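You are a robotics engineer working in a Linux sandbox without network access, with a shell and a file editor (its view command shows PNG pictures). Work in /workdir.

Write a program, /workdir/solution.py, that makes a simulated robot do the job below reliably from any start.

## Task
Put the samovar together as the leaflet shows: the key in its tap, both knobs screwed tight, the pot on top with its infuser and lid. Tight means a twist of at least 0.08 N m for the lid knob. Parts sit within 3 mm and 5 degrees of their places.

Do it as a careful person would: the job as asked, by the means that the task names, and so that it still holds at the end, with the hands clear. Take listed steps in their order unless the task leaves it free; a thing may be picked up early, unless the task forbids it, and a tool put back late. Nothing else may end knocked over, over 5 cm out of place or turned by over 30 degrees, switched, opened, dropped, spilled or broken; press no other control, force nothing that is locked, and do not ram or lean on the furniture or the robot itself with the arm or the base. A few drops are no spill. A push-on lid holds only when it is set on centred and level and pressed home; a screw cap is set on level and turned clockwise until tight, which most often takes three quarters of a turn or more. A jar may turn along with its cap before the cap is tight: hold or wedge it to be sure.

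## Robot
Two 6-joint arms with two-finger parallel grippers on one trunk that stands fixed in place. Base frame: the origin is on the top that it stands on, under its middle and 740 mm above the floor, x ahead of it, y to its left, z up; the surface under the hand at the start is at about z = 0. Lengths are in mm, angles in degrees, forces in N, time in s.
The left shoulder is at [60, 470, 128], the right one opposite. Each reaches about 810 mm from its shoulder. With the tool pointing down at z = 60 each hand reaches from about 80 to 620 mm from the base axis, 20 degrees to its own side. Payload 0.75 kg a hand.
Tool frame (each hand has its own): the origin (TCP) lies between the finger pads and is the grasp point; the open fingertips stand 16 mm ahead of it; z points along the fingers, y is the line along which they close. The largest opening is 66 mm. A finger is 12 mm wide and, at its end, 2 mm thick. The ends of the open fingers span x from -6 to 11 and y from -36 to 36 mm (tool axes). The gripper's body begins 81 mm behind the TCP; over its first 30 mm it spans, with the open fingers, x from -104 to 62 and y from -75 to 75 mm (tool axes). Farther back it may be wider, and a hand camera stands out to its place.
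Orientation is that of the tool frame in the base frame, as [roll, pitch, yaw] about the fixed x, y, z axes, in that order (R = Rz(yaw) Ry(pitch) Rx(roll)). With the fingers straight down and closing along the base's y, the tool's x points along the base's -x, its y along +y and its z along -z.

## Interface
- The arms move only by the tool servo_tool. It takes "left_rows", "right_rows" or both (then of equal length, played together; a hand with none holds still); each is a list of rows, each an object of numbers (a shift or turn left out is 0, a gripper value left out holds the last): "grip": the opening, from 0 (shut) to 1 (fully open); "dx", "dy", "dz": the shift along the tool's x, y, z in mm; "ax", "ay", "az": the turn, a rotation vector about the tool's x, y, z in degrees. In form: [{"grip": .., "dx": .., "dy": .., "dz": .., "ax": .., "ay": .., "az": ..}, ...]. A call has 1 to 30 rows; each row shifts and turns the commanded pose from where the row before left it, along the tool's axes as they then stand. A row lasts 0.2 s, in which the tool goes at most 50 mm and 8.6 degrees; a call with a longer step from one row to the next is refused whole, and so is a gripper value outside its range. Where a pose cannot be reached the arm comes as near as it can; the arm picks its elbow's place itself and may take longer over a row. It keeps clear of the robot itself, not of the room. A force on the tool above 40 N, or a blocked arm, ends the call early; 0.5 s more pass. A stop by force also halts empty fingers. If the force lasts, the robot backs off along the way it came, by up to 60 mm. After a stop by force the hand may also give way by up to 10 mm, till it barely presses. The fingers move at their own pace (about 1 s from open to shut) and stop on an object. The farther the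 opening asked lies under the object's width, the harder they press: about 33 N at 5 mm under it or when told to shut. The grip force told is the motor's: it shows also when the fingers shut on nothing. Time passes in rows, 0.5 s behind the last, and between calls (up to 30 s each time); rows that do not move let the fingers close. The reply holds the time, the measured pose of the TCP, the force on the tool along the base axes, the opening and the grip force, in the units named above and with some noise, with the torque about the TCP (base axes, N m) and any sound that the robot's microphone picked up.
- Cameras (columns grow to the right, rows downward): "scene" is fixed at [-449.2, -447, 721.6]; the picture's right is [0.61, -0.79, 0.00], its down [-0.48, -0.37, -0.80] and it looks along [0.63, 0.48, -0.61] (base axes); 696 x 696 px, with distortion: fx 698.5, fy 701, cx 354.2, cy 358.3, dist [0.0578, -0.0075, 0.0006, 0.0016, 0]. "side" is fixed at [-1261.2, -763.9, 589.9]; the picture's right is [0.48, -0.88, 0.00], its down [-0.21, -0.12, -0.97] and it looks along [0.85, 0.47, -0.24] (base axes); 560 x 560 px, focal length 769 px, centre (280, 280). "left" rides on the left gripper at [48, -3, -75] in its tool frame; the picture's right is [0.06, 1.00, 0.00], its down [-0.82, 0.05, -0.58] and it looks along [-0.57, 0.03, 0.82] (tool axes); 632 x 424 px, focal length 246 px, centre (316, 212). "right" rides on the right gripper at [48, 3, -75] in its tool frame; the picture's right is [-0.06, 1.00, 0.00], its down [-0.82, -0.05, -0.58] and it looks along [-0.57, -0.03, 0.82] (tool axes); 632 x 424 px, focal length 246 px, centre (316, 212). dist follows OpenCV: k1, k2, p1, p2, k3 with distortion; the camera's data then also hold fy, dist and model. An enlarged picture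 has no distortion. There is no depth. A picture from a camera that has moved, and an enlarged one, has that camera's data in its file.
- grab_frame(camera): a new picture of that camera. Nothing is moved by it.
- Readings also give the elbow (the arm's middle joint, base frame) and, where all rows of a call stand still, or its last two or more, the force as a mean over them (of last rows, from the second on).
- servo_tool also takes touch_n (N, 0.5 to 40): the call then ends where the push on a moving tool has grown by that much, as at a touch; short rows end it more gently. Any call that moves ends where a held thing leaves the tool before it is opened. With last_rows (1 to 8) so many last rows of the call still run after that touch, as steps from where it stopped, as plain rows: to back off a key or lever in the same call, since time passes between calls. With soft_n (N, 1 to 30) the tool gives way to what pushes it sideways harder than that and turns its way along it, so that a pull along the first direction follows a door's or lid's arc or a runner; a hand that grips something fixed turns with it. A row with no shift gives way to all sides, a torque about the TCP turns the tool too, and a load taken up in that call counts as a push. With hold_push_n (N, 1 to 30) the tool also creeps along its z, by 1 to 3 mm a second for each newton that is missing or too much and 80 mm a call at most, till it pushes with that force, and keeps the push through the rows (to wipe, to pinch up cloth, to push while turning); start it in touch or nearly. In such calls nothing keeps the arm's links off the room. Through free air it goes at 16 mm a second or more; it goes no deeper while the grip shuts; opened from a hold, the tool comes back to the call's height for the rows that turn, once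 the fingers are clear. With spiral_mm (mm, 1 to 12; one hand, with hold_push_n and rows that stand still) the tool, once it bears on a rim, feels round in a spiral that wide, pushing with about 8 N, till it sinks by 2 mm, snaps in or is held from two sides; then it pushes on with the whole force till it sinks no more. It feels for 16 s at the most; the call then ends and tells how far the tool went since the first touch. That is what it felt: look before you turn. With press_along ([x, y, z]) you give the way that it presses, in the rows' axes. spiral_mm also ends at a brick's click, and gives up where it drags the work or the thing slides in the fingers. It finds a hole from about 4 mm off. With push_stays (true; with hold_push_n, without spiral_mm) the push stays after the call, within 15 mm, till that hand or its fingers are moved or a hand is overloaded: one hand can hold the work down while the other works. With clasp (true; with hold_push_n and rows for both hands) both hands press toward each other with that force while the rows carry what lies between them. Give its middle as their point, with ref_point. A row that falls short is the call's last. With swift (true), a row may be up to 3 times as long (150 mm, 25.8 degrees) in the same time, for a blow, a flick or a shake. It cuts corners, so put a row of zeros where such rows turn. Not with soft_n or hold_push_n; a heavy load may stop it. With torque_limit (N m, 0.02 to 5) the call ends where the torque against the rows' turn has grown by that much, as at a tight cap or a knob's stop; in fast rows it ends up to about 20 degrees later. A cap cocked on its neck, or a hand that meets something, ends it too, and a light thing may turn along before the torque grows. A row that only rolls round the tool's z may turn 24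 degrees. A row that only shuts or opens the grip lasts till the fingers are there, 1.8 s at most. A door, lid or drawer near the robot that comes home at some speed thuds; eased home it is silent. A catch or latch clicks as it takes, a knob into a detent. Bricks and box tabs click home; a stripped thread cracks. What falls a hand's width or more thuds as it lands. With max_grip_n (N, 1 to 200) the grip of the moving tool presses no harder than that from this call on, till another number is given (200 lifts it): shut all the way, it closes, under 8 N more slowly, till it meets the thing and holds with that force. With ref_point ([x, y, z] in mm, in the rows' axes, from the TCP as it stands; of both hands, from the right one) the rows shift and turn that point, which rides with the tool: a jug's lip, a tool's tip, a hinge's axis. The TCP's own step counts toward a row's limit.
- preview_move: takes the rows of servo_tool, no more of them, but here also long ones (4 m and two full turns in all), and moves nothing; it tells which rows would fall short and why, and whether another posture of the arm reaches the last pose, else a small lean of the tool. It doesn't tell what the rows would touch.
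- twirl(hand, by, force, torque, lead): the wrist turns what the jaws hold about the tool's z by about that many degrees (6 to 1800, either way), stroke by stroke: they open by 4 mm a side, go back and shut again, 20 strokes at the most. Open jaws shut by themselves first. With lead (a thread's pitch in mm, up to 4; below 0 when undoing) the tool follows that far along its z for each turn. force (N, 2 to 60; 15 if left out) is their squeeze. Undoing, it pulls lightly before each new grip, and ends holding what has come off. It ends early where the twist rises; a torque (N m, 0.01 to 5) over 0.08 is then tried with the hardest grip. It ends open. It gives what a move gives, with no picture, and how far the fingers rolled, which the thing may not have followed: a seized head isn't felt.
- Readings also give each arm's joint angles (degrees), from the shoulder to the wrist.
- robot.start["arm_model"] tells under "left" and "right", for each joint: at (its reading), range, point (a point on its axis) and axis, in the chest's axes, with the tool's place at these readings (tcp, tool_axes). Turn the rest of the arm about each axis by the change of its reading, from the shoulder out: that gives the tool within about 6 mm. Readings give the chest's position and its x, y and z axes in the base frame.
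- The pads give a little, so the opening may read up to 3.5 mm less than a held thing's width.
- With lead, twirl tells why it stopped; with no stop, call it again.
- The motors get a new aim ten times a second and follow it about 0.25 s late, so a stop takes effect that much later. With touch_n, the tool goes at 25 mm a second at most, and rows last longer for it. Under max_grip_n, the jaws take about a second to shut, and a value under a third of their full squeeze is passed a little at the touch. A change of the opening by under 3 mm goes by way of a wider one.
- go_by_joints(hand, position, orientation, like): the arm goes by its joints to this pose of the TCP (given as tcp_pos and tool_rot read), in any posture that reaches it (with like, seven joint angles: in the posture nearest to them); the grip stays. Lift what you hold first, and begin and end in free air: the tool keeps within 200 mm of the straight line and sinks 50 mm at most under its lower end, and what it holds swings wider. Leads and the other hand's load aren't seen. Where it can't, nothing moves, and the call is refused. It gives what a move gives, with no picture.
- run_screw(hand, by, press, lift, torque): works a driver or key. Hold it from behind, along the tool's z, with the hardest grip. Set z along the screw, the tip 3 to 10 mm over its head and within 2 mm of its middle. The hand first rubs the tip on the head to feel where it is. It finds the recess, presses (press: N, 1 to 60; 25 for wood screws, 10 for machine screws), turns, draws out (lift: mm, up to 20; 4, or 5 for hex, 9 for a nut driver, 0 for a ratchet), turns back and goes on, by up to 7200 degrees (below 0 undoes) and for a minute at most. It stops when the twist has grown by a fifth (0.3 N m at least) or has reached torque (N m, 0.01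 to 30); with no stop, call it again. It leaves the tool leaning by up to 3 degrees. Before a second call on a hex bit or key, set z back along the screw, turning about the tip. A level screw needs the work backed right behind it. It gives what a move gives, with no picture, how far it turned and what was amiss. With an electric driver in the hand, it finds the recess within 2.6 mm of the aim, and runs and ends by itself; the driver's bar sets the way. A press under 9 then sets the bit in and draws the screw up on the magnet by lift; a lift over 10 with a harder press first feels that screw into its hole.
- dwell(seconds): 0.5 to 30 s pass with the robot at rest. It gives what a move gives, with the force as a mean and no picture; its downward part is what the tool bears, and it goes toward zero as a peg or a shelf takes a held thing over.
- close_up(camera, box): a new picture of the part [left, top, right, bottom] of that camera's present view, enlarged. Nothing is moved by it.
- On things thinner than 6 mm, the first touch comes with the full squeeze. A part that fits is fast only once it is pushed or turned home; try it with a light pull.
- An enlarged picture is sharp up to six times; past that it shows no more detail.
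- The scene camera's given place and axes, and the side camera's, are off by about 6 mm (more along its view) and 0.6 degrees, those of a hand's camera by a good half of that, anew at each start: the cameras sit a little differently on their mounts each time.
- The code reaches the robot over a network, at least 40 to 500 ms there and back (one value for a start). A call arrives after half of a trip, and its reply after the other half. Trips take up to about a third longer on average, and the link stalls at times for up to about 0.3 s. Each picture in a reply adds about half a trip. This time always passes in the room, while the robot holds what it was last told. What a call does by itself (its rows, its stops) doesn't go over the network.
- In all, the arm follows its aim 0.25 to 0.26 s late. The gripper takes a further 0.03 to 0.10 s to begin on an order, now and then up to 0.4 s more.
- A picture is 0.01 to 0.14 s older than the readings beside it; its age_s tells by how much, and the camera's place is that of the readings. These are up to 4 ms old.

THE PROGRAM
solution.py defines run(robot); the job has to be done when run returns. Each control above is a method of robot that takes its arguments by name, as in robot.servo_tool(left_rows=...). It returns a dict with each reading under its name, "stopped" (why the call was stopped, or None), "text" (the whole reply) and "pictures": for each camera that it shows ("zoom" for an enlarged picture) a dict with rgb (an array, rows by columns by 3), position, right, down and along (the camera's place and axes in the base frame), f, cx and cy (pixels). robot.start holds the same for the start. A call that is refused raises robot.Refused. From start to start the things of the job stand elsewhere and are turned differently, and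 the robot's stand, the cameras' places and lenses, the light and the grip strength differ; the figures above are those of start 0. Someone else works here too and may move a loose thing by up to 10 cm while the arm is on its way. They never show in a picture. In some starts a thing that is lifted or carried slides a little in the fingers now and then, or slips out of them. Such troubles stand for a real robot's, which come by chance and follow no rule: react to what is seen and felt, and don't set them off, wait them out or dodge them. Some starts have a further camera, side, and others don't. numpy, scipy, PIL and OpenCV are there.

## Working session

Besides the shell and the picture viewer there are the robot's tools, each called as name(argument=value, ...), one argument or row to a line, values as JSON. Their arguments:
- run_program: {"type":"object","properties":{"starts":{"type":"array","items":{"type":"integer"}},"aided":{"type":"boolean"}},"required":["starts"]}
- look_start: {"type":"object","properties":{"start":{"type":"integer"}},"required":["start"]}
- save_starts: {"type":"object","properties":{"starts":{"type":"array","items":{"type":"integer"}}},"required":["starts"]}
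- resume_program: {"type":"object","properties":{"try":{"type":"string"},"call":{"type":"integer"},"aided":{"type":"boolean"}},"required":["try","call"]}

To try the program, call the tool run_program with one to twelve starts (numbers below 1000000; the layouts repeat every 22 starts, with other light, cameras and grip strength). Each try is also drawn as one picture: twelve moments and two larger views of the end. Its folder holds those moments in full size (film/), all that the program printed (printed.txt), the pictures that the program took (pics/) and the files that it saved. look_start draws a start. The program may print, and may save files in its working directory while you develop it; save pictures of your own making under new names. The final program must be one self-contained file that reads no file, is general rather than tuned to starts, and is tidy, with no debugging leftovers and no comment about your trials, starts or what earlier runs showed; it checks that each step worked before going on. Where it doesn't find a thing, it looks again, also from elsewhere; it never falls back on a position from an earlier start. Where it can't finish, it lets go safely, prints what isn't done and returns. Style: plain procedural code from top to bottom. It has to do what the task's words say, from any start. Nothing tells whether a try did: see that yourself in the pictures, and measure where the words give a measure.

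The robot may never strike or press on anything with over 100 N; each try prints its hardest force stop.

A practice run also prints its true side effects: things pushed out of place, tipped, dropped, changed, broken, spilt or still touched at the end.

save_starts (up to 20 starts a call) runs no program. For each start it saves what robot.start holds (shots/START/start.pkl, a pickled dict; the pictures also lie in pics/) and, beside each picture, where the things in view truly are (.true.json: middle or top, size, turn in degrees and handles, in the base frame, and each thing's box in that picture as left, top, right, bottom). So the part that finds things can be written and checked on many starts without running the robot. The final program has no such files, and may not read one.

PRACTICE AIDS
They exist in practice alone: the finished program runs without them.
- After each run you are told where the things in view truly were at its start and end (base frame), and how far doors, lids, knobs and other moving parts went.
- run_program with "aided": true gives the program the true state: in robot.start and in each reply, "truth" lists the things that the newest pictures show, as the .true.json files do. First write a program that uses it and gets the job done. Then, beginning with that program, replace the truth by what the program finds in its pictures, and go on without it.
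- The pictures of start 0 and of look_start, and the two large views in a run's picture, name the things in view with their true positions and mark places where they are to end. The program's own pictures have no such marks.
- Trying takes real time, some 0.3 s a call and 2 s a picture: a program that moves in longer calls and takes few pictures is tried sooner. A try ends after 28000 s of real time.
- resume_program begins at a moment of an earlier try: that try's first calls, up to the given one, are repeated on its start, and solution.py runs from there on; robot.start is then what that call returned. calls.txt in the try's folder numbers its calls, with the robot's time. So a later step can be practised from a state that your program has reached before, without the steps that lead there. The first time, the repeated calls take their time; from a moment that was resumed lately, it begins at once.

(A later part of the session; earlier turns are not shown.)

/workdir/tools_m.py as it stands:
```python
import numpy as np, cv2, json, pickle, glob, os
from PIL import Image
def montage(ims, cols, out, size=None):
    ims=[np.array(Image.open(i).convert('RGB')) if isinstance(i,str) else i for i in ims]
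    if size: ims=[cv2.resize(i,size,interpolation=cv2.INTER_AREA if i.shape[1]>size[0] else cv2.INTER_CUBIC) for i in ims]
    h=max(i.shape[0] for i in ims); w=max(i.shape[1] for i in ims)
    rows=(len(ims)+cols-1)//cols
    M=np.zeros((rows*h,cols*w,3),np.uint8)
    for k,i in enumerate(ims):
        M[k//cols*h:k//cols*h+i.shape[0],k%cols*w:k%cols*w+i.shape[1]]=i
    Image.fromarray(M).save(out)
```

View /workdir/v/m1.png

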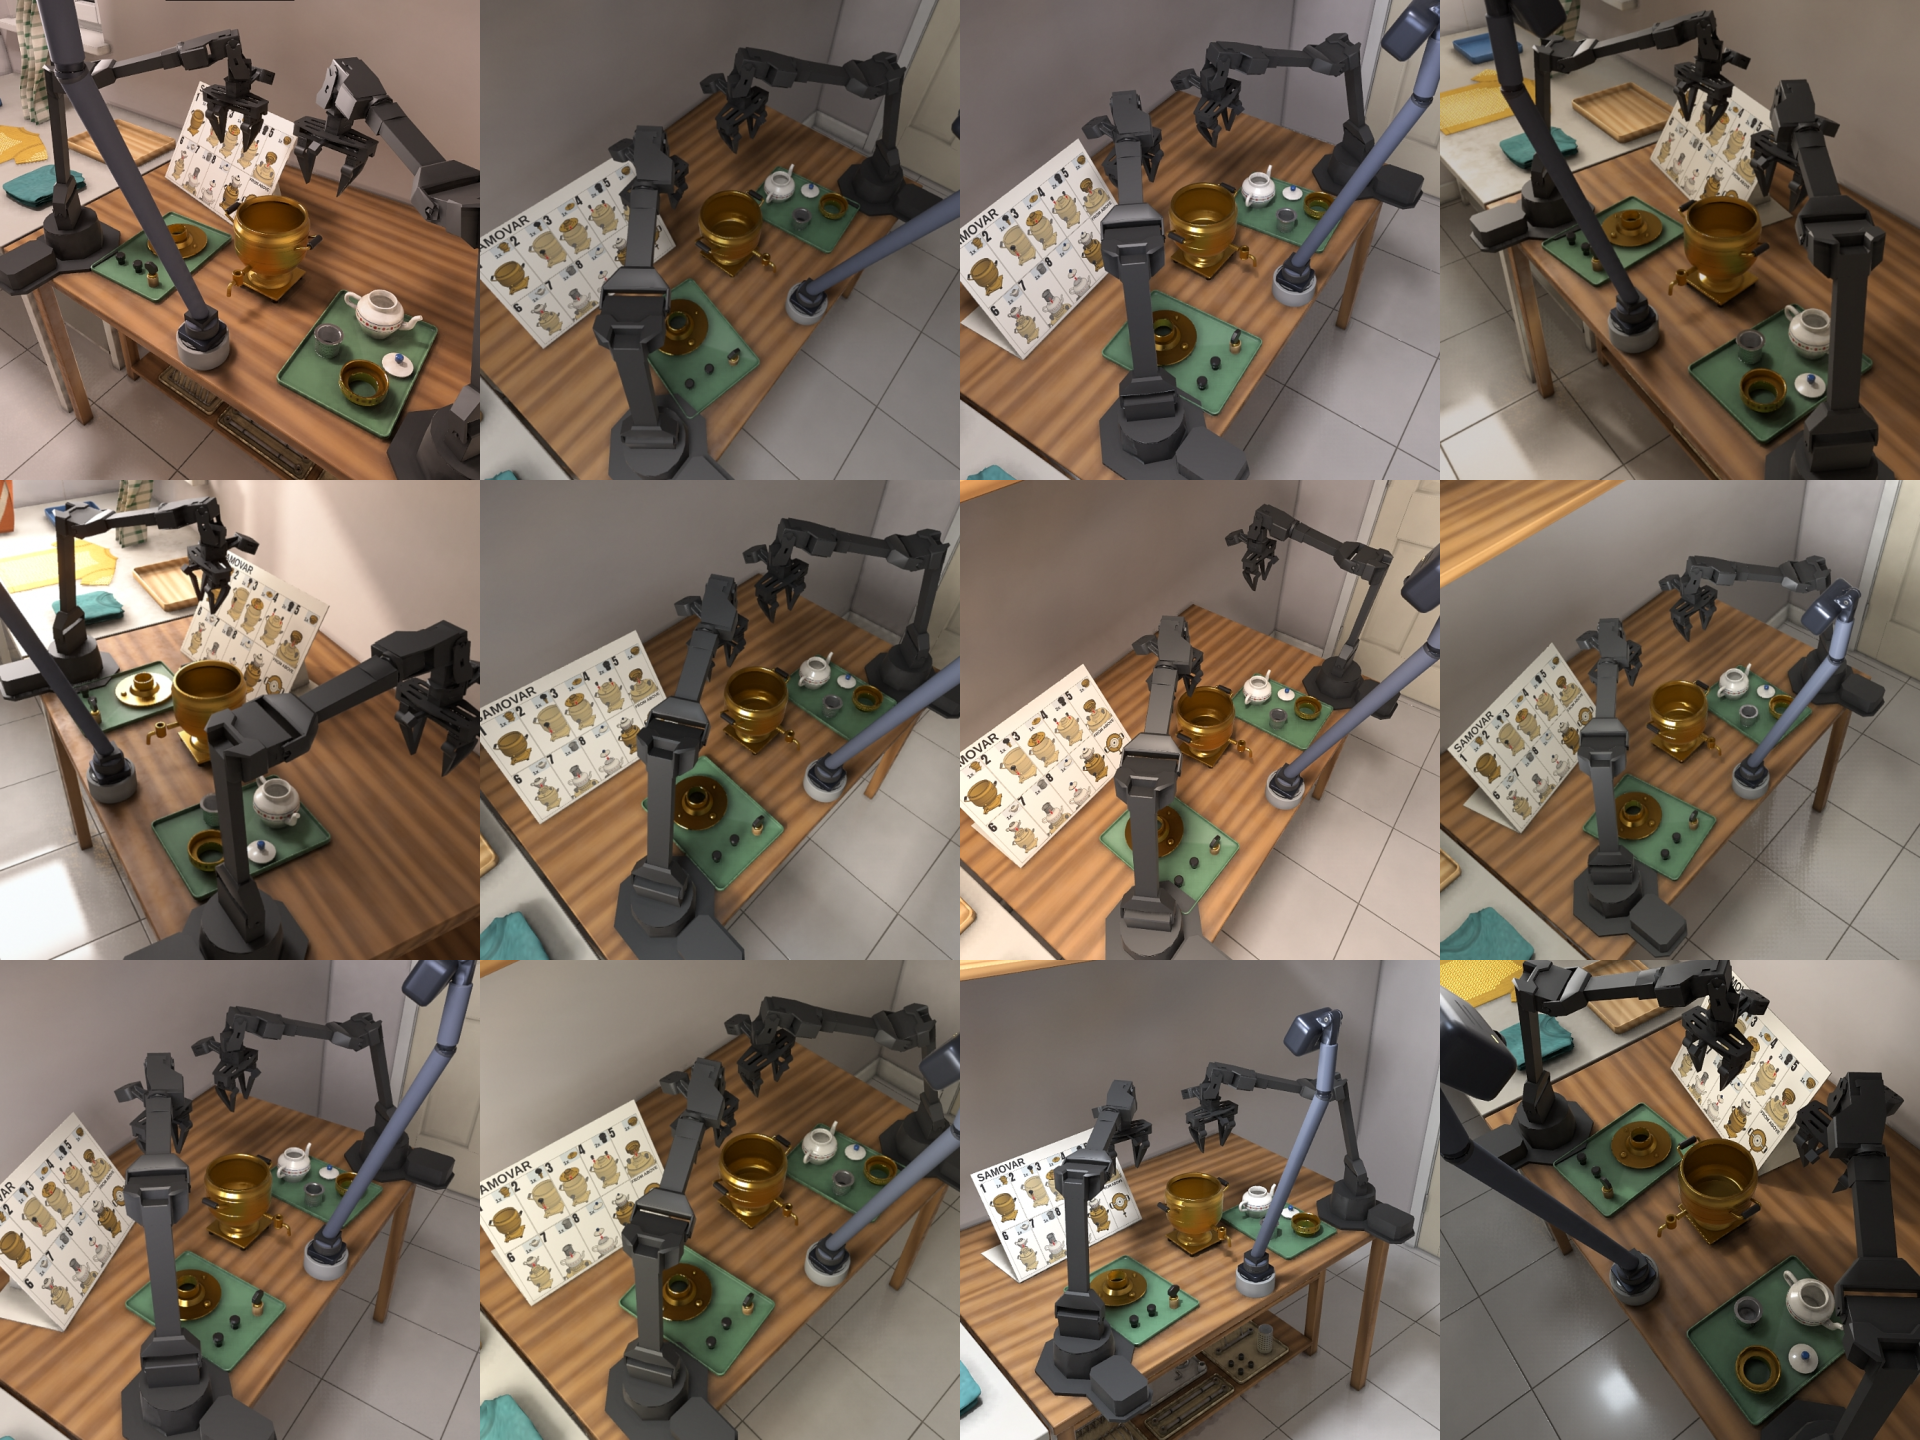

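View /workdir/v/m2.png

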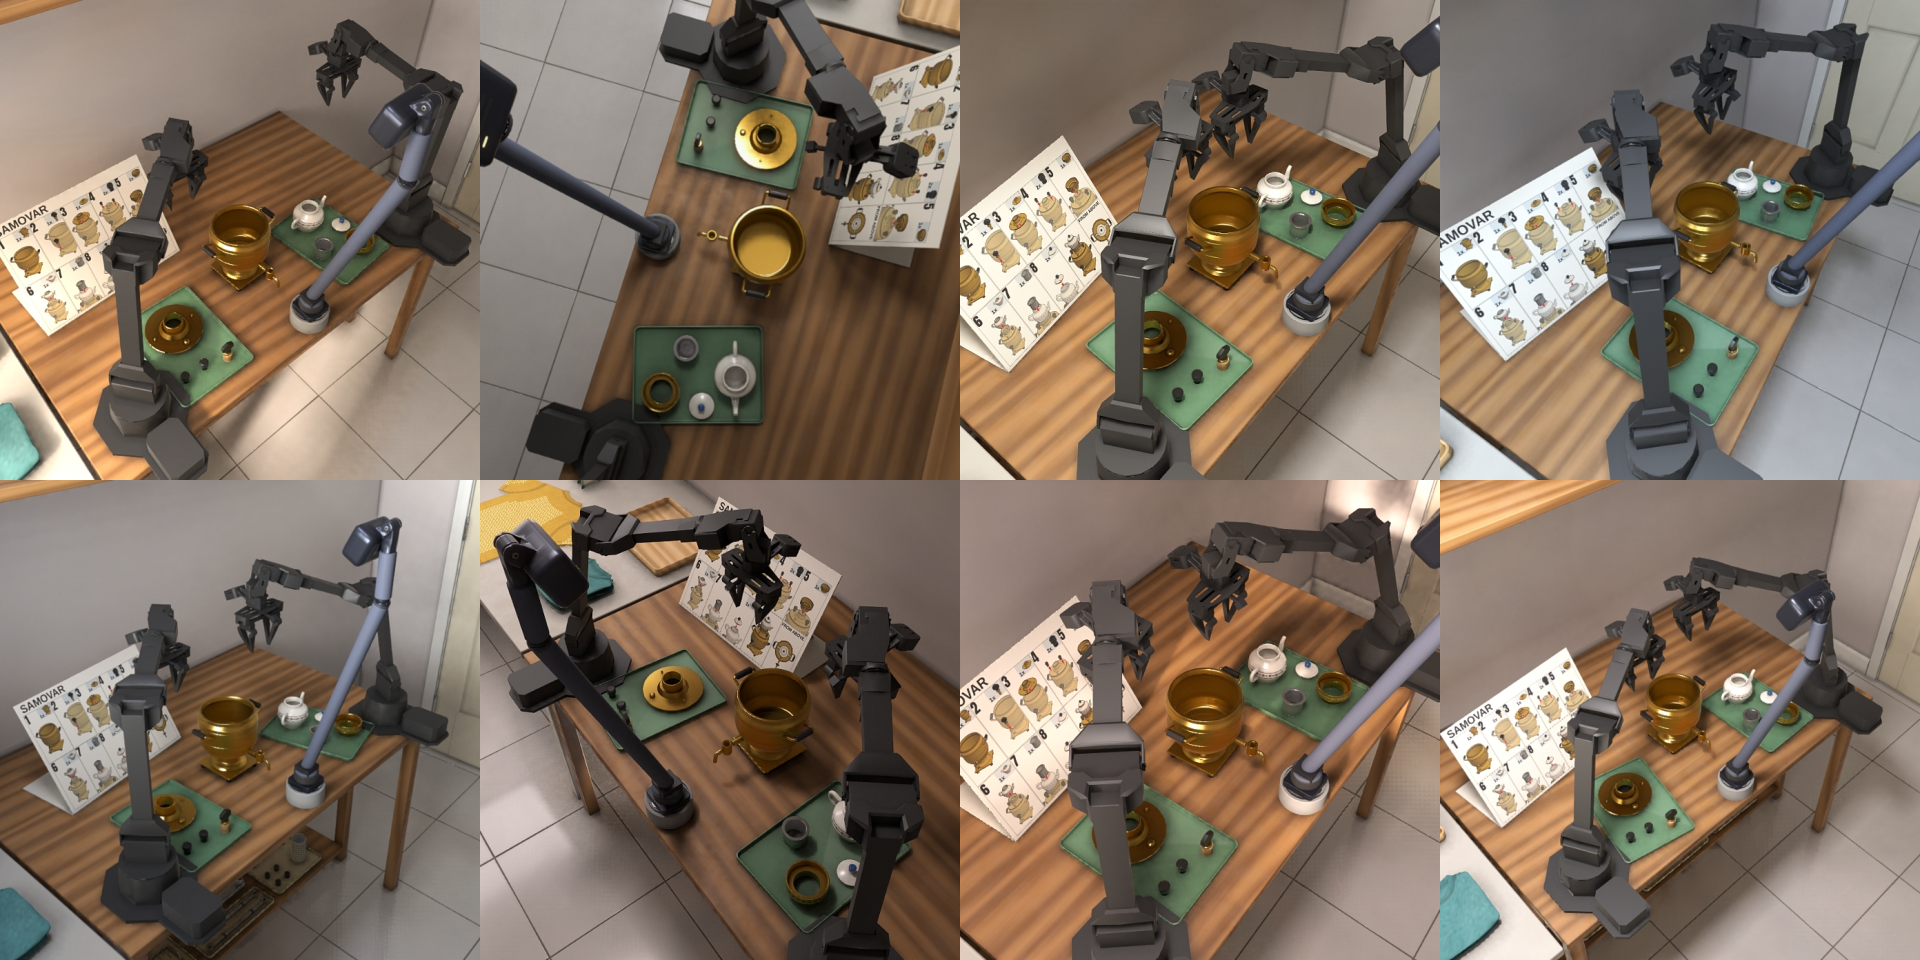

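```bash
cd /workdir; python3 -c "
from tools_m import *
import collections
D=collections.defaultdict(list)
for i in range(40):
    d=json.load(open(f'shots/{i}/pics/000_scene.true.json'))
    s=pickle.load(open(f'shots/{i}/start.pkl','rb'))
    th={}
    for c in s['pictures']:
        for t in json.load(open(f'shots/{i}/pics/000_{c}.true.json'))['things']:
            th[(t['name'],tuple(t['centre']))]=t
    sv=[t for t in th.values() if t['name']=='brass samovar'][0]
    print(i, s['left_tcp_pos'], s['right_tcp_pos'], s['pictures']['scene']['position'],s['pictures']['scene']['f'],s['pictures']['scene']['rgb'].shape,s['pictures']['left']['f'],s['pictures']['left']['rgb'].shape, 'side' in s['pictures'], sv['centre'],sv['yaw'],len(th))
    for t in th.values(): D[t['name']+('L' if t['name']=='green tray' and t['centre'][1]>0 else '')].append(t['centre']+[t['yaw']]+t['size'])
for k,v in D.items():
    v=np.array(v); print(k,v.min(0),v.max(0))
"
cat > solution.py <<'E'
import numpy as np
def run(robot):
    print([a for a in dir(robot) if not a.startswith('_')])
    print(robot.start.get('truth'))
    r=robot.close_up(camera='scene', box=[230,110,440,330]); print(r['text'], {k:v for k,v in r['pictures']['zoom'].items() if k!='rgb'}, r['pictures']['zoom']['rgb'].shape)
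    for b in ([320,280,480,440],[320,370,400,450],[150,340,250,440],[200,300,320,400],[490,400,620,510],[440,460,520,540],[480,510,580,610],[540,490,620,570]):
        r=robot.close_up(camera='scene', box=b)
    r=robot.close_up(camera='left', box=[230,100,400,390]); print(r['text'], {k:v for k,v in r['pictures']['zoom'].items() if k!='rgb'}, r['pictures']['zoom']['rgb'].shape)
    r=robot.grab_frame(camera='left'); print(r)
    r=robot.servo_tool(left_rows=[dict(dz=-20,ay=-8)]*4); print(r)
    r=robot.preview_move(left_rows=[dict(dz=-20,ay=-8)]*4); print(r)
E
```

```text
0 [312.3, 167.8, 280.3] [275.9, -90.0, 279.4] [-449.2 -447.   721.6] 698.5 (696, 696, 3) 245.7 (424, 632, 3) True [208.0, 15.0, 92.0] -90.0 12
1 [320.7, 151.0, 280.0] [328.1, -134.2, 279.2] [-134.1  492.4  976.7] 598.3 (696, 696, 3) 245.7 (424, 632, 3) True [216.0, -2.0, 92.0] -90.0 12
2 [323.1, 146.9, 279.7] [272.1, -100.1, 279.4] [-330.9  863.2 1076.4] 855.1 (696, 696, 3) 245.7 (424, 632, 3) True [200.0, 29.0, 92.0] -91.0 12
3 [305.9, 178.4, 303.9] [272.2, -99.7, 279.7] [-461.5 -802.2  949.1] 939.2 (696, 696, 3) 245.7 (424, 632, 3) True [199.0, 10.0, 92.0] -84.0 12
4 [313.6, 164.9, 280.4] [396.7, -469.5, 276.0] [ -216.1 -1041.    948.6] 939.2 (696, 696, 3) 245.7 (424, 632, 3) True [205.0, 24.0, 92.0] -91.0 12
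5 [277.5, 85.7, 279.6] [316.6, -159.6, 279.7] [-211.7  571.3  964.9] 620.3 (696, 696, 3) 245.7 (424, 632, 3) True [202.0, 2.0, 92.0] -88.0 12
6 [275.0, 92.1, 279.7] [396.7, -469.6, 274.6] [-167.4  605.8  961.6] 594.6 (696, 696, 3) 245.7 (424, 632, 3) True [228.0, -4.0, 92.0] -86.0 12
7 [325.2, 141.9, 279.9] [321.3, -149.8, 279.8] [-542.1  917.5 1456.9] 939.2 (696, 696, 3) 245.7 (424, 632, 3) True [210.0, 9.0, 92.0] -90.0 12
8 [323.2, 146.3, 279.4] [329.7, -130.1, 279.4] [-379.4  885.4  962. ] 825.7 (696, 696, 3) 245.7 (424, 632, 3) True [201.0, 11.0, 92.0] -93.0 12
9 [261.7, 126.4, 306.9] [328.9, -131.4, 279.2] [-362.9  705.2 1234.8] 882.4 (696, 696, 3) 245.7 (424, 632, 3) True [216.0, -11.0, 92.0] -91.0 12
10 [317.1, 158.3, 279.6] [273.1, -96.8, 279.3] [-912.8  967.5 1053.5] 939.2 (696, 696, 3) 245.7 (424, 632, 3) True [217.0, -11.0, 92.0] -91.0 12
11 [318.8, 155.9, 279.8] [323.2, -145.2, 279.5] [-173.8 -398.1  978.4] 723.9 (696, 696, 3) 245.7 (424, 632, 3) True [198.0, 29.0, 92.0] -92.0 12
12 [321.8, 149.1, 279.5] [396.5, -470.8, 274.0] [-522.   665.  1175.8] 786.8 (696, 696, 3) 245.7 (424, 632, 3) True [203.0, 32.0, 92.0] -87.0 12
13 [305.6, 180.5, 280.6] [397.0, -470.8, 277.8] [ 202.8 -124.7 1198.1] 755.6 (696, 696, 3) 245.7 (424, 632, 3) True [201.0, 33.0, 92.0] -87.0 12
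14 [273.6, 98.0, 301.7] [271.8, -100.8, 279.6] [-359.3  779.7 1097.9] 899.3 (696, 696, 3) 245.7 (424, 632, 3) True [197.0, -5.0, 92.0] -88.0 12
15 [325.9, 140.1, 279.6] [309.3, -172.9, 280.7] [-104.5  657.5  872.9] 619.8 (696, 696, 3) 245.7 (424, 632, 3) True [197.0, -2.0, 92.0] -94.0 12
16 [298.8, 190.6, 280.8] [264.3, -120.5, 311.8] [-779.9 1071.  1053.9] 939.2 (696, 696, 3) 245.7 (424, 632, 3) True [202.0, 37.0, 92.0] -91.0 12
17 [319.7, 153.2, 279.5] [311.9, -168.7, 280.0] [-330.3 -664.9 1176.7] 939.2 (696, 696, 3) 245.7 (424, 632, 3) True [233.0, 2.0, 92.0] -92.0 12
18 [310.2, 171.7, 280.5] [280.2, -75.0, 279.2] [-297.6  743.4 1125.4] 939.2 (696, 696, 3) 245.7 (424, 632, 3) True [197.0, 28.0, 92.0] -86.0 12
19 [273.7, 96.1, 279.6] [321.1, -149.0, 280.3] [-699.1  880.7 1439.6] 939.2 (696, 696, 3) 245.7 (424, 632, 3) True [223.0, -6.0, 92.0] -89.0 12
20 [272.6, 100.2, 279.4] [322.7, -147.3, 279.9] [-293.8  792.5 1157.9] 909.5 (696, 696, 3) 245.7 (424, 632, 3) True [226.0, -7.0, 92.0] -88.0 12
21 [266.5, 115.1, 317.4] [329.7, -129.0, 279.3] [-558.6 -654.7 1048.7] 939.2 (696, 696, 3) 245.7 (424, 632, 3) True [200.0, 8.0, 92.0] -90.0 12
22 [329.7, 131.1, 279.7] [326.5, -137.6, 279.9] [-119.1  560.2  988.1] 599.5 (696, 696, 3) 245.7 (424, 632, 3) True [208.0, 15.0, 92.0] -90.0 12
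23 [324.8, 142.5, 280.0] [321.7, -149.1, 279.7] [-302.3 -457.7  854.4] 835.4 (696, 696, 3) 245.7 (424, 632, 3) True [216.0, -2.0, 92.0] -90.0 12
24 [306.5, 177.8, 280.3] [280.6, -74.9, 279.2] [-377.3 -559.1  674.7] 739.4 (696, 696, 3) 245.7 (424, 632, 3) True [200.0, 29.0, 92.0] -91.0 12
25 [309.5, 172.1, 307.4] [279.1, -78.8, 279.4] [-343.8  969.9 1571.1] 939.2 (696, 696, 3) 245.7 (424, 632, 3) True [199.0, 10.0, 92.0] -84.0 12
26 [302.2, 184.9, 280.6] [397.0, -469.3, 276.5] [-353.5  386.7  869.5] 630.6 (696, 696, 3) 245.7 (424, 632, 3) True [205.0, 24.0, 92.0] -91.0 12
27 [320.2, 152.4, 280.1] [311.9, -168.2, 280.0] [-246.4 -506.2  888.2] 768.4 (696, 696, 3) 245.7 (424, 632, 3) True [202.0, 2.0, 92.0] -88.0 12
28 [324.0, 143.0, 279.7] [396.6, -469.5, 274.9] [-169.9  738.6  829.3] 663.9 (696, 696, 3) 245.7 (424, 632, 3) True [228.0, -4.0, 92.0] -86.0 12
29 [275.8, 90.2, 279.6] [271.3, -102.5, 279.7] [-153.5  569.8  907. ] 588.2 (696, 696, 3) 245.7 (424, 632, 3) True [210.0, 9.0, 92.0] -90.0 12
30 [275.8, 90.5, 279.3] [273.7, -95.6, 306.3] [-378.8  471.  1272.6] 752.1 (696, 696, 3) 245.7 (424, 632, 3) True [201.0, 11.0, 92.0] -93.0 12
31 [326.5, 138.8, 279.3] [309.7, -171.9, 280.5] [ -4.7 653.4 957.1] 688.8 (696, 696, 3) 245.7 (424, 632, 3) True [216.0, -11.0, 92.0] -91.0 12
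32 [272.8, 99.3, 304.6] [328.6, -131.6, 279.2] [-289.7  681.2  652.8] 581.2 (696, 696, 3) 245.7 (424, 632, 3) True [217.0, -11.0, 92.0] -91.0 12
33 [262.8, 123.9, 312.1] [277.9, -83.4, 279.1] [-24.4 685.8 850.8] 670.9 (696, 696, 3) 245.7 (424, 632, 3) True [198.0, 29.0, 92.0] -92.0 12
34 [308.6, 175.1, 279.9] [396.8, -470.5, 274.3] [ 201.1  -81.4 1213.6] 751.7 (696, 696, 3) 245.7 (424, 632, 3) True [203.0, 32.0, 92.0] -87.0 12
35 [303.3, 184.6, 318.0] [300.6, -470.5, 326.2] [-254.7 -526.7  960. ] 831.6 (696, 696, 3) 245.7 (424, 632, 3) True [201.0, 33.0, 92.0] -87.0 12
36 [325.2, 141.3, 279.5] [330.4, -128.3, 279.4] [-205.3 -587.6  784.7] 785.4 (696, 696, 3) 245.7 (424, 632, 3) True [197.0, -5.0, 92.0] -88.0 12
37 [262.7, 123.9, 307.4] [307.7, -175.4, 280.3] [-517.1 -408.5  674.7] 647.8 (696, 696, 3) 245.7 (424, 632, 3) True [197.0, -2.0, 92.0] -94.0 12
38 [303.9, 182.4, 280.1] [281.3, -74.5, 279.1] [-193.   482.7  898.5] 580.4 (696, 696, 3) 245.7 (424, 632, 3) True [202.0, 37.0, 92.0] -91.0 12
39 [276.3, 89.3, 279.1] [318.6, -154.9, 279.3] [-394.9  679.6 1204.9] 873.1 (696, 696, 3) 245.7 (424, 632, 3) True [233.0, 2.0, 92.0] -92.0 12
brass samovar [197. -11.  92. -94. 223. 231. 183.] [233.  37.  92. -84. 223. 231. 183.]
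tap key [  25.  204.   38. -102.   34.   20.   59.] [ 77. 245.  38. -81.  34.  20.  59.]
samovar lid [ 172.  246.   26. -102.  146.  146.   43.] [226. 297.  26. -81. 146. 146.  43.]
samovar crown [  70. -324.   24.  -96.   81.   81.   40.] [ 112. -270.   24.  -73.   81.   81.   40.]
flowered samovar pot [ 228. -267.   44.  -96.  154.   89.   80.] [ 272. -229.   44.  -73.  154.   89.   80.]
tea infuser [ 113. -219.   26.  -96.   54.   54.   44.] [ 163. -178.   26.  -73.   54.   54.   44.]
china pot lid [ 154. -337.   21.  -96.   55.   55.   33.] [ 203. -301.   21.  -73.   55.   55.   33.]
lid knob [  32.  266.   18. -102.   22.   22.   28.] [ 91. 359.  18. -81.  22.  22.  28.]
samovar leaflet [ 446.  238.  133. -104.  420.  193.  265.] [520. 355. 133. -72. 420. 193. 265.]
green trayL [ 122.  255.   15. -102.  210.  290.   30.] [176. 295.  15. -81. 210. 290.  30.]
green tray [ 147. -269.    7.  -96.  210.  290.   13.] [ 190. -234.    7.  -73.  210.  290.   13.]
```

run_program(
  starts=[0],
  aided=true,
)

```text
start 0: the program ran to its end; ended at 3 s after 13 calls; force stops 0; side effects: none; picture: runs/003_start0/film.png
truly, at the start (base frame, mm): brass samovar middle [208.0, 15.0, 92.0], turned -90.0 degrees; tap key middle [74.0, 215.0, 38.0], turned -86.0 degrees; samovar lid middle [220.0, 279.0, 26.0], turned -86.0 degrees; samovar crown middle [93.0, -288.0, 24.0], turned -86.0 degrees; flowered samovar pot middle [253.0, -244.0, 44.0], turned -86.0 degrees; tea infuser middle [142.0, -191.0, 26.0], turned -86.0 degrees; china pot lid middle [183.0, -315.0, 21.0], turned -86.0 degrees; lid knob middle [82.0, 330.0, 18.0], turned -86.0 degrees; lid knob middle [85.0, 275.0, 18.0], turned -86.0 degrees; samovar leaflet middle [488.0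, 320.0, 133.0], turned -104.0 degrees; green tray middle [170.0, 276.0, 15.0], turned -86.0 degrees; green tray middle [171.0, -248.0, 7.0], turned -86.0 degrees
truly, at the end (base frame, mm): brass samovar middle [208.0, 15.0, 92.0], turned -90.0 degrees; tap key middle [74.0, 215.0, 38.0], turned -86.0 degrees; samovar lid middle [220.0, 279.0, 26.0], turned -86.0 degrees; samovar crown middle [93.0, -288.0, 24.0], turned -86.0 degrees; flowered samovar pot middle [253.0, -244.0, 44.0], turned -86.0 degrees; tea infuser middle [142.0, -191.0, 26.0], turned -86.0 degrees; china pot lid middle [183.0, -315.0, 21.0], turned -86.0 degrees; lid knob middle [82.0, 330.0, 18.0], turned -86.0 degrees; lid knob middle [85.0, 275.0, 18.0], turned -86.0 degrees; green tray middle [171.0, -248.0, 7.0], turned -86.0 degrees; samovar leaflet middle [488.0, 320.0, 133.0], turned -104.0 degrees; green tray middle [170.0, 276.0, 15.0], turned -86.0 degrees
p_z': [4.0, 37.0]}, {'name': 'lid knob', 'centre': [82.0, 330.0, 18.0], 'size': [22.0, 22.0, 28.0], 'yaw': -86.0, 'tilt': 0, 'foot_top_z': [4.0, 32.0]}, {'name': 'lid knob', 'centre': [85.0, 275.0, 18.0], 'size': [22.0, 22.0, 28.0], 'yaw': -86.0, 'tilt': 0, 'foot_top_z': [4.0, 32.0]}, {'name': 'green tray', 'centre': [171.0, -248.0, 7.0], 'size': [210.0, 290.0, 13.0], 'yaw': -86.0, 'tilt': 0, 'foot_top_z': [0.0, 13.0]}, {'name': 'samovar leaflet', 'centre': [488.0, 320.0, 133.0], 'size': [420.0, 193.0, 265.0], 'yaw': -104.0, 'tilt': 0, 'foot_top_z': [0.0, 265.0]}, {'name': 'green tray', 'centre': [170.0, 276.0, 15.0], 'size': [210.0, 290.0, 30.0], 'yaw': -86.0, 'tilt': 0, 'foot_top_z': [0.0, 30.0]}], 'pictures': {}}
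{'stopped': None, 'text': 'every row is in reach', 'every row is in reach': '', 'truth': [{'name': 'brass samovar', 'centre': [208.0, 15.0, 92.0], 'size': [223.0, 231.0, 183.0], 'yaw': -90.0, 'tilt': 0, 'foot_top_z': [0.0, 183.0]}, {'name': 'tap key', 'centre': [74.0, 215.0, 38.0], 'size': [34.0, 20.0, 59.0], 'yaw': -86.0, 'tilt': 0, 'foot_top_z': [8.0, 67.0]}, {'name': 'samovar lid', 'centre': [220.0, 279.0, 26.0], 'size': [146.0, 146.0, 43.0], 'yaw': -86.0, 'tilt': 0, 'foot_top_z': [4.0, 47.0]}, {'name': 'samovar crown', 'centre': [93.0, -288.0, 24.0], 'size': [81.0, 81.0, 40.0], 'yaw': -86.0, 'tilt': 0, 'foot_top_z': [4.0, 44.0]}, {'name': 'flowered samovar pot', 'centre': [253.0, -244.0, 44.0], 'size': [154.0, 89.0, 80.0], 'yaw': -86.0, 'tilt': 0, 'foot_top_z': [4.0, 84.0]}, {'name': 'tea infuser', 'centre': [142.0, -191.0, 26.0], 'size': [54.0, 54.0, 44.0], 'yaw': -86.0, 'tilt': 0, 'foot_top_z': [4.0, 49.0]}, {'name': 'china pot lid', 'centre': [183.0, -315.0, 21.0], 'size': [55.0, 55.0, 33.0], 'yaw': -86.0, 'tilt': 0, 'foot_top_z': [4.0, 37.0]}, {'name': 'lid knob', 'centre': [82.0, 330.0, 18.0], 'size': [22.0, 22.0, 28.0], 'yaw': -86.0, 'tilt': 0, 'foot_top_z': [4.0, 32.0]}, {'name': 'lid knob', 'centre': [85.0, 275.0, 18.0], 'size': [22.0, 22.0, 28.0], 'yaw': -86.0, 'tilt': 0, 'foot_top_z': [4.0, 32.0]}, {'name': 'green tray', 'centre': [171.0, -248.0, 7.0], 'size': [210.0, 290.0, 13.0], 'yaw': -86.0, 'tilt': 0, 'foot_top_z': [0.0, 13.0]}, {'name': 'samovar leaflet', 'centre': [488.0, 320.0, 133.0], 'size': [420.0, 193.0, 265.0], 'yaw': -104.0, 'tilt': 0, 'foot_top_z': [0.0, 265.0]}, {'name': 'green tray', 'centre': [170.0, 276.0, 15.0], 'size': [210.0, 290.0, 30.0], 'yaw': -86.0, 'tilt': 0, 'foot_top_z': [0.0, 30.0]}], 'pictures': {}}
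```

```bash
cd /workdir; ls runs/003_start0 runs/003_start0/*/; cat runs/003_start0/calls.txt; cut -c1-900 runs/003_start0/printed.txt; python3 -c "
from tools_m import *
f=sorted(glob.glob('runs/003_start0/pics/*zoom*.png')); print(f)
montage(f,4,'v/m1.png',(480,480))"
```

```text
runs/003_start0:
calls.txt
film
film.png
pics
printed.txt
solution.py

runs/003_start0/film/:
00_0s.png
01_0s.png
02_0s.png
03_0s.png
04_0s.png
05_0s.png
06_3s.png
07_3s.png
08_3s.png
09_3s.png
10_3s.png
11_3s.png

runs/003_start0/pics/:
000_left.json
000_left.png
000_right.json
000_right.png
000_scene.json
000_scene.png
000_side.json
000_side.png
001_zoom.json
001_zoom.png
002_zoom.json
002_zoom.png
003_zoom.json
003_zoom.png
004_zoom.json
004_zoom.png
005_zoom.json
005_zoom.png
006_zoom.json
006_zoom.png
007_zoom.json
007_zoom.png
008_zoom.json
008_zoom.png
009_zoom.json
009_zoom.png
010_zoom.json
010_zoom.png
011_left.json
011_left.png
1 0.1 s close_up
2 0.3 s close_up
3 0.5 s close_up
4 0.7 s close_up
5 0.8 s close_up
6 1.0 s close_up
7 1.1 s close_up
8 1.3 s close_up
9 1.4 s close_up
10 1.6 s close_up
11 1.7 s grab_frame
12 3.2 s servo_tool
13 3.3 s preview_move
['Refused', 'start']
[{'name': 'brass samovar', 'centre': [208.0, 15.0, 92.0], 'size': [223.0, 231.0, 183.0], 'yaw': -90.0, 'tilt': 0, 'foot_top_z': [0.0, 183.0]}, {'name': 'tap key', 'centre': [74.0, 215.0, 38.0], 'size': [34.0, 20.0, 59.0], 'yaw': -86.0, 'tilt': 0, 'foot_top_z': [8.0, 67.0]}, {'name': 'samovar lid', 'centre': [220.0, 279.0, 26.0], 'size': [146.0, 146.0, 43.0], 'yaw': -86.0, 'tilt': 0, 'foot_top_z': [4.0, 47.0]}, {'name': 'samovar crown', 'centre': [93.0, -288.0, 24.0], 'size': [81.0, 81.0, 40.0], 'yaw': -86.0, 'tilt': 0, 'foot_top_z': [4.0, 44.0]}, {'name': 'flowered samovar pot', 'centre': [253.0, -244.0, 44.0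], 'size': [154.0, 89.0, 80.0], 'yaw': -86.0, 'tilt': 0, 'foot_top_z': [4.0, 84.0]}, {'name': 'tea infuser', 'centre': [142.0, -191.0, 26.0], 'size': [54.0, 54.0, 44.0], 'yaw': -86.0, 'tilt': 0, 'foot_top_z': [4.0, 49.0]}, {'name': 'china pot lid', 'centre': [183.0, -315.0, 21.0], 's
3.20 times; it has an f, cx and cy of its own {'position': array([-449.2, -447. ,  721.6]), 'right': array([ 0.608 , -0.7939,  0.    ]), 'down': array([-0.4809, -0.3683, -0.7957]), 'along': array([ 0.6317,  0.4838, -0.6057]), 'f': 2233.3, 'cx': 409.4, 'cy': 786.0, 'age_s': 0.131} (696, 696, 3)
1.46 times; it has an f, cx and cy of its own {'position': array([264.4, 164.7, 354.7]), 'right': array([-0.0587,  0.9983,  0.0073]), 'down': array([0.8199, 0.0441, 0.5708]), 'along': array([ 0.5695,  0.0395, -0.821 ]), 'f': 359.2, 'cx': 317.5, 'cy': 163.8, 'age_s': 0.118} (424, 632, 3)
{'stopped': None, 'text': 'taken', 'taken': '', 'truth': [{'name': 'brass samovar', 'centre': [208.0, 15.0, 92.0], 'size': [223.0, 231.0, 183.0], 'yaw': -90.0, 'tilt': 0, 'foot_top_z': [0.0, 183.0]}, {'name': 'tap key', 'centre': [74.0, 215.0, 38.0], 'size': [34.0, 20.0, 59.0], 'yaw': -86.0, 'tilt': 0, 'foot_top_z': [8.0, 67.0]}, {'name': 'samovar lid', 'centre': [220.0, 279.0, 26.0], 'size': [146.0, 146.0, 43.0], 'yaw': -86.0, 'tilt': 0, 'foot_top_z': [4.0, 47.0]}, {'name': 'samovar crown', 'centre': [93.0, -288.0, 24.0], 'size': [81.0, 81.0, 40.0], 'yaw': -86.0, 'tilt': 0, 'foot_top_z': [4.0, 44.0]}, {'name': 'flowered samovar pot', 'centre': [253.0, -244.0, 44.0], 'size': [154.0, 89.0, 80.0], 'yaw': -86.0, 'tilt': 0, 'foot_top_z': [4.0, 84.0]}, {'name': 'tea infuser', 'centre': [142.0, -191.0, 26.0], 'size': [54.0, 54.0, 44.0], 'yaw': -86.0, 'tilt': 0, 'foot_top_z': [4.0, 49.0]}, {'na
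        [ 95,  55,   3],
        [ 94,  55,   3],
        ...,
        [177, 131,  88],
        [176, 130,  88],
        [176, 130,  87]],

       [[ 94,  54,   2],
        [ 96,  56,   4],
        [ 95,  56,   4],
        ...,
        [177, 130,  88],
        [179, 132,  90],
        [177, 130,  89]],

       [[ 95,  55,   4],
        [ 95,  55,   3],
        [ 95,  55,   4],
        ...,
        [178, 131,  88],
        [178, 131,  89],
        [178, 131,  89]],

       ...,

       [[ 36,  33,  30],
        [ 34,  31,  28],
        [ 32,  29,  26],
        ...,
        [ 24,  19,  16],
        [ 24,  19,  15],
        [ 24,  19,  15]],

       [[ 31,  28,  26],
        [ 32,  29,  26],
        [ 30,  26,  24],
        ...,
        [ 24,  20,  16],
        [ 23,  18,  15],
        [ 24,  19,  16]],

       [[ 34,  31,  28],
        [ 33,  30,  27],
        [ 32,  29,  27],
        ...,
        [ 24,  19,  16],
        [ 24,  20,  16],
        [ 24,  19,  16]]], shape=(424, 632, 3), dtype=uint8)}}}
{'stopped': None, 'text': "t: 3.2\nleft_tcp_pos: [297.3, 162.4, 353.1]\nleft_tool_rot: [178.7, 30.7, 179.1]\nleft_ft_force: [3.4, -7.3, 6.5]\nleft_wrist_torque: [0.17, 0.13, 0.07]\nleft_finger_gap: 66.2\nleft_gripper_force: 0.0\nleft_joint angles: [66.4, -1.0, 0.0, 72.4, -28.4, 95.4, 59.8]\nleft_elbow: [84.6, 420.9, 426.4]\nright_tcp_pos: [276.0, -90.0, 279.9]\nright_tool_rot: [-179.5, -0.3, -180.0]\nright_ft_force: [-2.8, -4.4, -3.4]\nright_wrist_torque: [0.18, -0.09, -0.02]\nright_finger_gap: 66.2\nright_gripper_force: 0.0\nright_joint angles: [60.4, 18.5, 0.0, 54.8, 0.0, 107.3, 60.3]\nright_elbow: [133.5, -337.6, 391.3]\nleft joints allow a turn about the tool's z of: [230.0, -110.0]\nchest position: [-0.0, -0.0, 127.9]\nchest axes: [[1.0, 0.0, 0.0], [0.0, 1.0, 0.0], [0.0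, 0.0, 1.0]]", 't': 3.2, 'left_tcp_pos': [297.3, 162.4, 353.1], 'left_tool_rot': [178.7, 30.7, 179.1], 'left_ft_for
{'stopped': None, 'text': 'every row is in reach', 'every row is in reach': '', 'truth': [{'name': 'brass samovar', 'centre': [208.0, 15.0, 92.0], 'size': [223.0, 231.0, 183.0], 'yaw': -90.0, 'tilt': 0, 'foot_top_z': [0.0, 183.0]}, {'name': 'tap key', 'centre': [74.0, 215.0, 38.0], 'size': [34.0, 20.0, 59.0], 'yaw': -86.0, 'tilt': 0, 'foot_top_z': [8.0, 67.0]}, {'name': 'samovar lid', 'centre': [220.0, 279.0, 26.0], 'size': [146.0, 146.0, 43.0], 'yaw': -86.0, 'tilt': 0, 'foot_top_z': [4.0, 47.0]}, {'name': 'samovar crown', 'centre': [93.0, -288.0, 24.0], 'size': [81.0, 81.0, 40.0], 'yaw': -86.0, 'tilt': 0, 'foot_top_z': [4.0, 44.0]}, {'name': 'flowered samovar pot', 'centre': [253.0, -244.0, 44.0], 'size': [154.0, 89.0, 80.0], 'yaw': -86.0, 'tilt': 0, 'foot_top_z': [4.0, 84.0]}, {'name': 'tea infuser', 'centre': [142.0, -191.0, 26.0], 'size': [54.0, 54.0, 44.0], 'yaw': -86.0, 'tilt': 0, 
['runs/003_start0/pics/001_zoom.png', 'runs/003_start0/pics/002_zoom.png', 'runs/003_start0/pics/003_zoom.png', 'runs/003_start0/pics/004_zoom.png', 'runs/003_start0/pics/005_zoom.png', 'runs/003_start0/pics/006_zoom.png', 'runs/003_start0/pics/007_zoom.png', 'runs/003_start0/pics/008_zoom.png', 'runs/003_start0/pics/009_zoom.png', 'runs/003_start0/pics/010_zoom.png']
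```

View /workdir/v/m1.png

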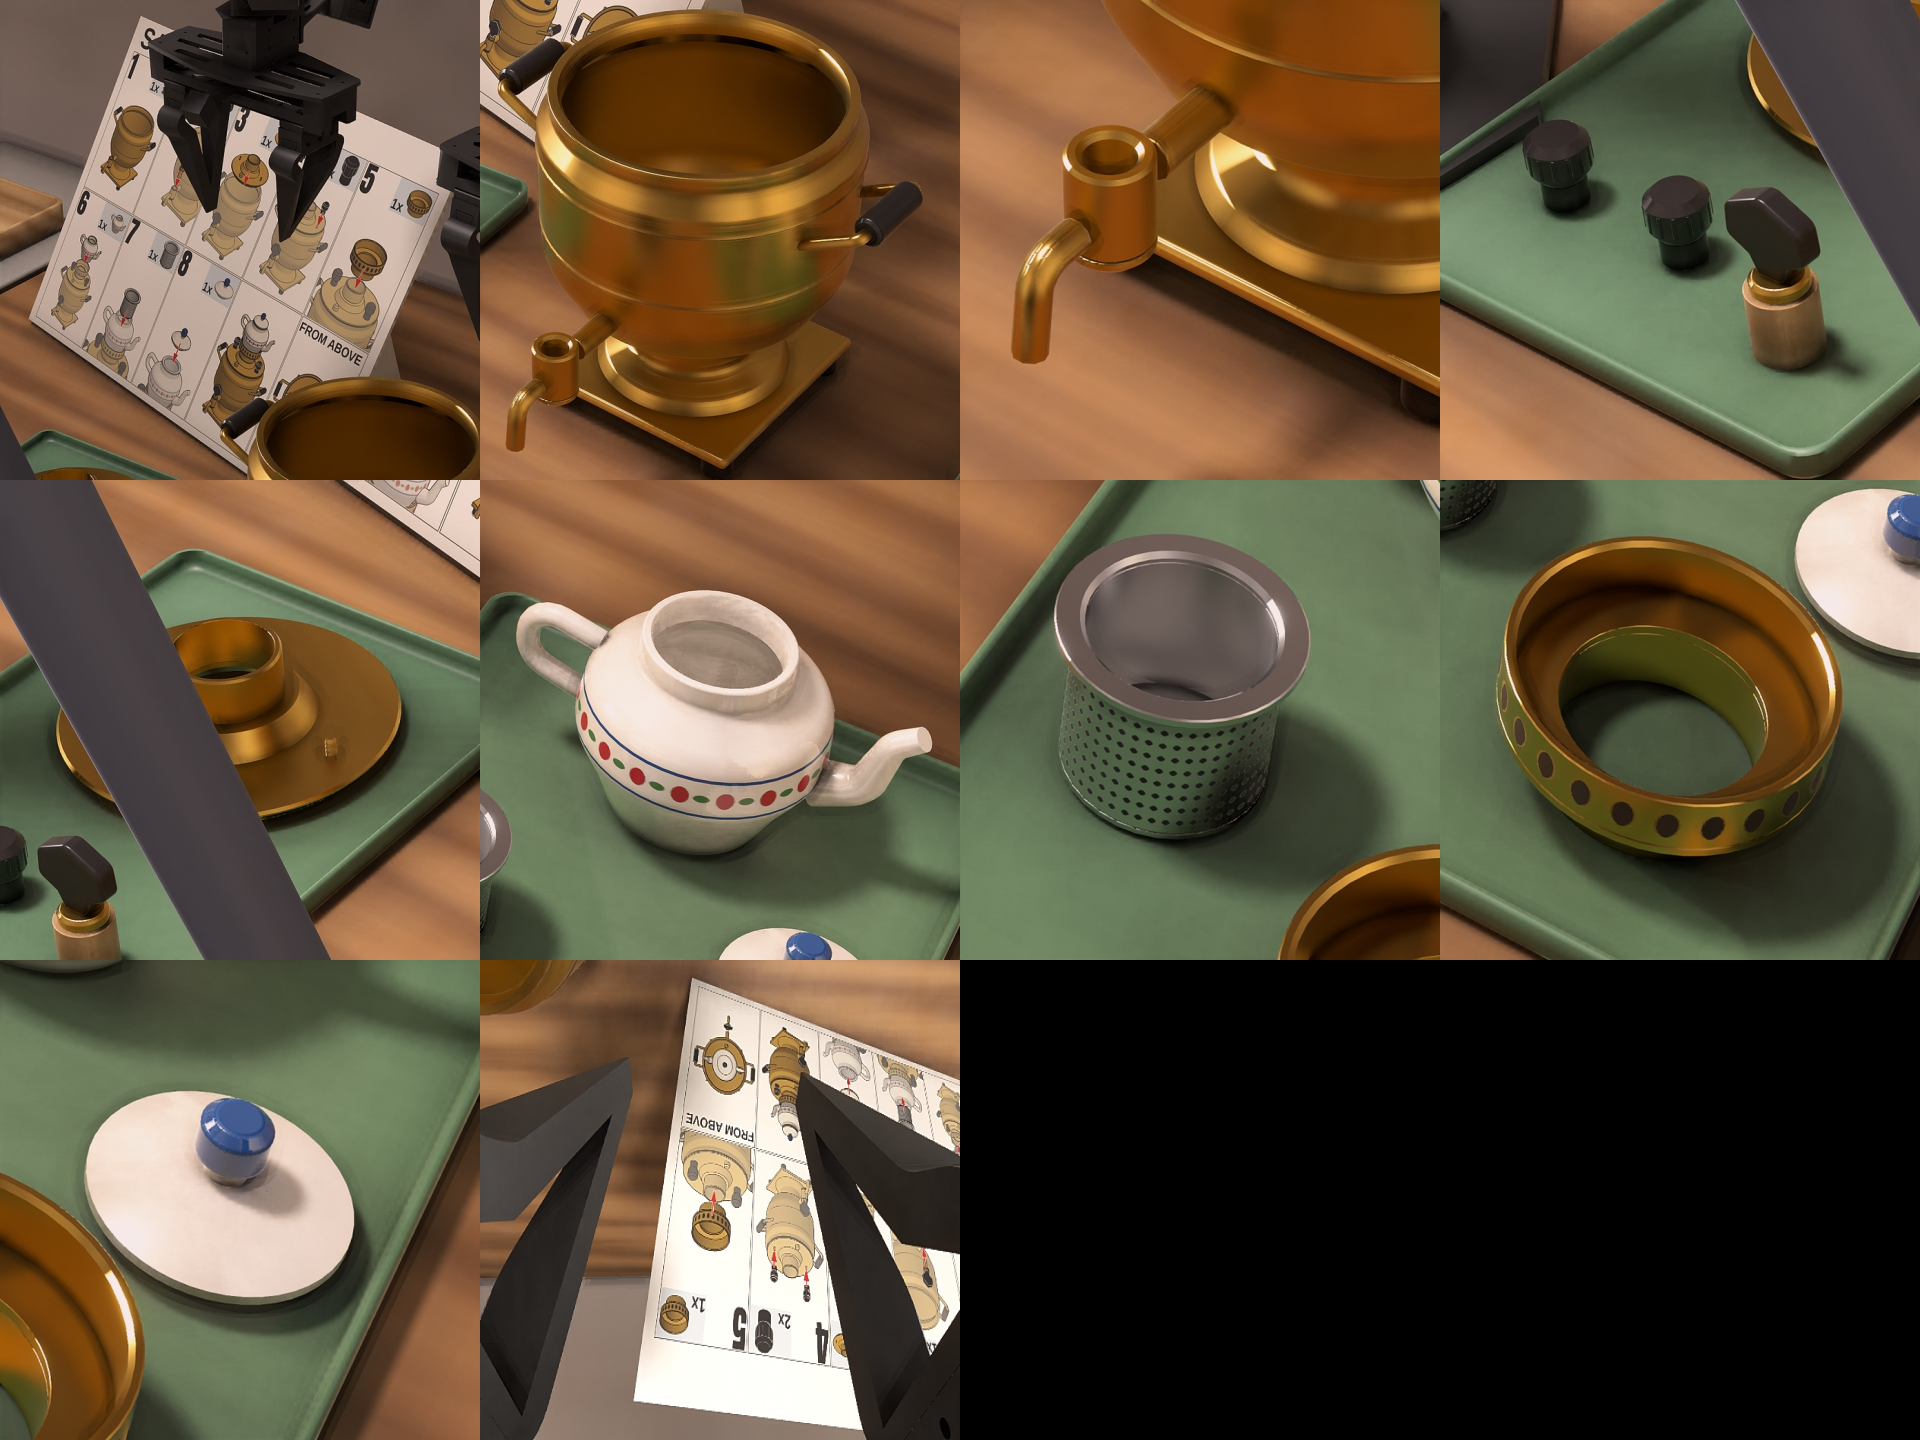

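```bash
cd /workdir; cat > solution.py <<'E'
import numpy as np
def proj(c,P):
    d=np.array(P)-c['position']; z=d@c['along']
    return np.array([c['cx']+c['f']*(d@c['right'])/z, c['cy']+c['f']*(d@c['down'])/z])
def run(robot):
    r=robot.servo_tool(left_rows=[dict(dz=-25,dx=15,dy=12)]*8,right_rows=[dict(dz=-10,dx=0,dy=-25)]*8); print(r['text'])
    r=robot.grab_frame(camera='scene')
    r=robot.close_up(camera='scene', box=[230,110,440,330])
    for b in ([250,120,360,230],[330,160,440,270],[235,190,345,300],[310,220,420,330]):
        r=robot.close_up(camera='scene', box=b)
E
```

```text
(no output)
```

run_program(
  starts=[0],
)

```text
start 0: the program ran to its end; ended at 3 s after 7 calls; force stops 0; side effects: none; picture: runs/004_start0/film.png
truly, at the start (base frame, mm): brass samovar middle [208.0, 15.0, 92.0], turned -90.0 degrees; tap key middle [74.0, 215.0, 38.0], turned -86.0 degrees; samovar lid middle [220.0, 279.0, 26.0], turned -86.0 degrees; samovar crown middle [93.0, -288.0, 24.0], turned -86.0 degrees; flowered samovar pot middle [253.0, -244.0, 44.0], turned -86.0 degrees; tea infuser middle [142.0, -191.0, 26.0], turned -86.0 degrees; china pot lid middle [183.0, -315.0, 21.0], turned -86.0 degrees; lid knob middle [82.0, 330.0, 18.0], turned -86.0 degrees; lid knob middle [85.0, 275.0, 18.0], turned -86.0 degrees; samovar leaflet middle [488.0, 320.0, 133.0], turned -104.0 degrees; green tray middle [170.0, 276.0, 15.0], turned -86.0 degrees; green tray middle [171.0, -248.0, 7.0], turned -86.0 degrees
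truly, at the end (base frame, mm): brass samovar middle [208.0, 15.0, 92.0], turned -90.0 degrees; tap key middle [74.0, 215.0, 38.0], turned -86.0 degrees; samovar lid middle [220.0, 279.0, 26.0], turned -86.0 degrees; samovar crown middle [93.0, -288.0, 24.0], turned -86.0 degrees; flowered samovar pot middle [253.0, -244.0, 44.0], turned -86.0 degrees; tea infuser middle [142.0, -191.0, 26.0], turned -86.0 degrees; china pot lid middle [183.0, -315.0, 21.0], turned -86.0 degrees; lid knob middle [82.0, 330.0, 18.0], turned -86.0 degrees; lid knob middle [85.0, 275.0, 18.0], turned -86.0 degrees; green tray middle [171.0, -248.0, 7.0], turned -86.0 degrees; green tray middle [170.0, 276.0, 15.0], turned -86.0 degrees; samovar leaflet middle [488.0, 320.0, 133.0], turned -104.0 degrees
t: 1.6
left_tcp_pos: [245.9, 216.9, 393.1]
left_tool_rot: [178.8, -0.9, 179.9]
left_ft_force: [0.8, 0.3, -4.2]
left_wrist_torque: [-0.18, -0.15, -0.03]
left_finger_gap: 66.2
left_gripper_force: 0.0
left_joint angles: [53.7, 2.0, 0.0, 54.2, 0.1, 125.3, 53.6]
left_elbow: [103.6, 414.9, 423.4]
left hand out of reach, approached as far as the arm can: row 5 (row 5: joint 5 at its end (1 is at the shoulder); short by 9.0 mm and 0.0 degrees)
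right_tcp_pos: [281.3, -209.6, 328.6]
right_tool_rot: [-179.3, -0.6, 179.9]
right_ft_force: [5.5, 7.8, 5.1]
right_wrist_torque: [0.18, -0.19, -0.08]
right_finger_gap: 66.2
right_gripper_force: 0.1
right_joint angles: [49.6, 0.5, 0.0, 69.9, 0.0, 110.5, 49.7]
right_elbow: [100.1, -423.2, 426.6]
left joints allow a turn about the tool's z of: [220.0, -120.0]
right joints allow a turn about the tool's z of: [120.0, -220.0]
chest position: [-0.0, -0.0, 127.9]
chest axes: [[1.0, 0.0, 0.0], [0.0, 1.0, 0.0], [0.0, 0.0, 1.0]]
```

```bash
cd /workdir; d=$(ls -d runs/*|tail -1); python3 -c "
from tools_m import *
f=sorted(glob.glob('$d/pics/*zoom*.png')); print(f)
montage(f[1:],2,'v/m1.png')"
```

```text
['runs/004_start0/pics/003_zoom.png', 'runs/004_start0/pics/004_zoom.png', 'runs/004_start0/pics/005_zoom.png', 'runs/004_start0/pics/006_zoom.png', 'runs/004_start0/pics/007_zoom.png']
```

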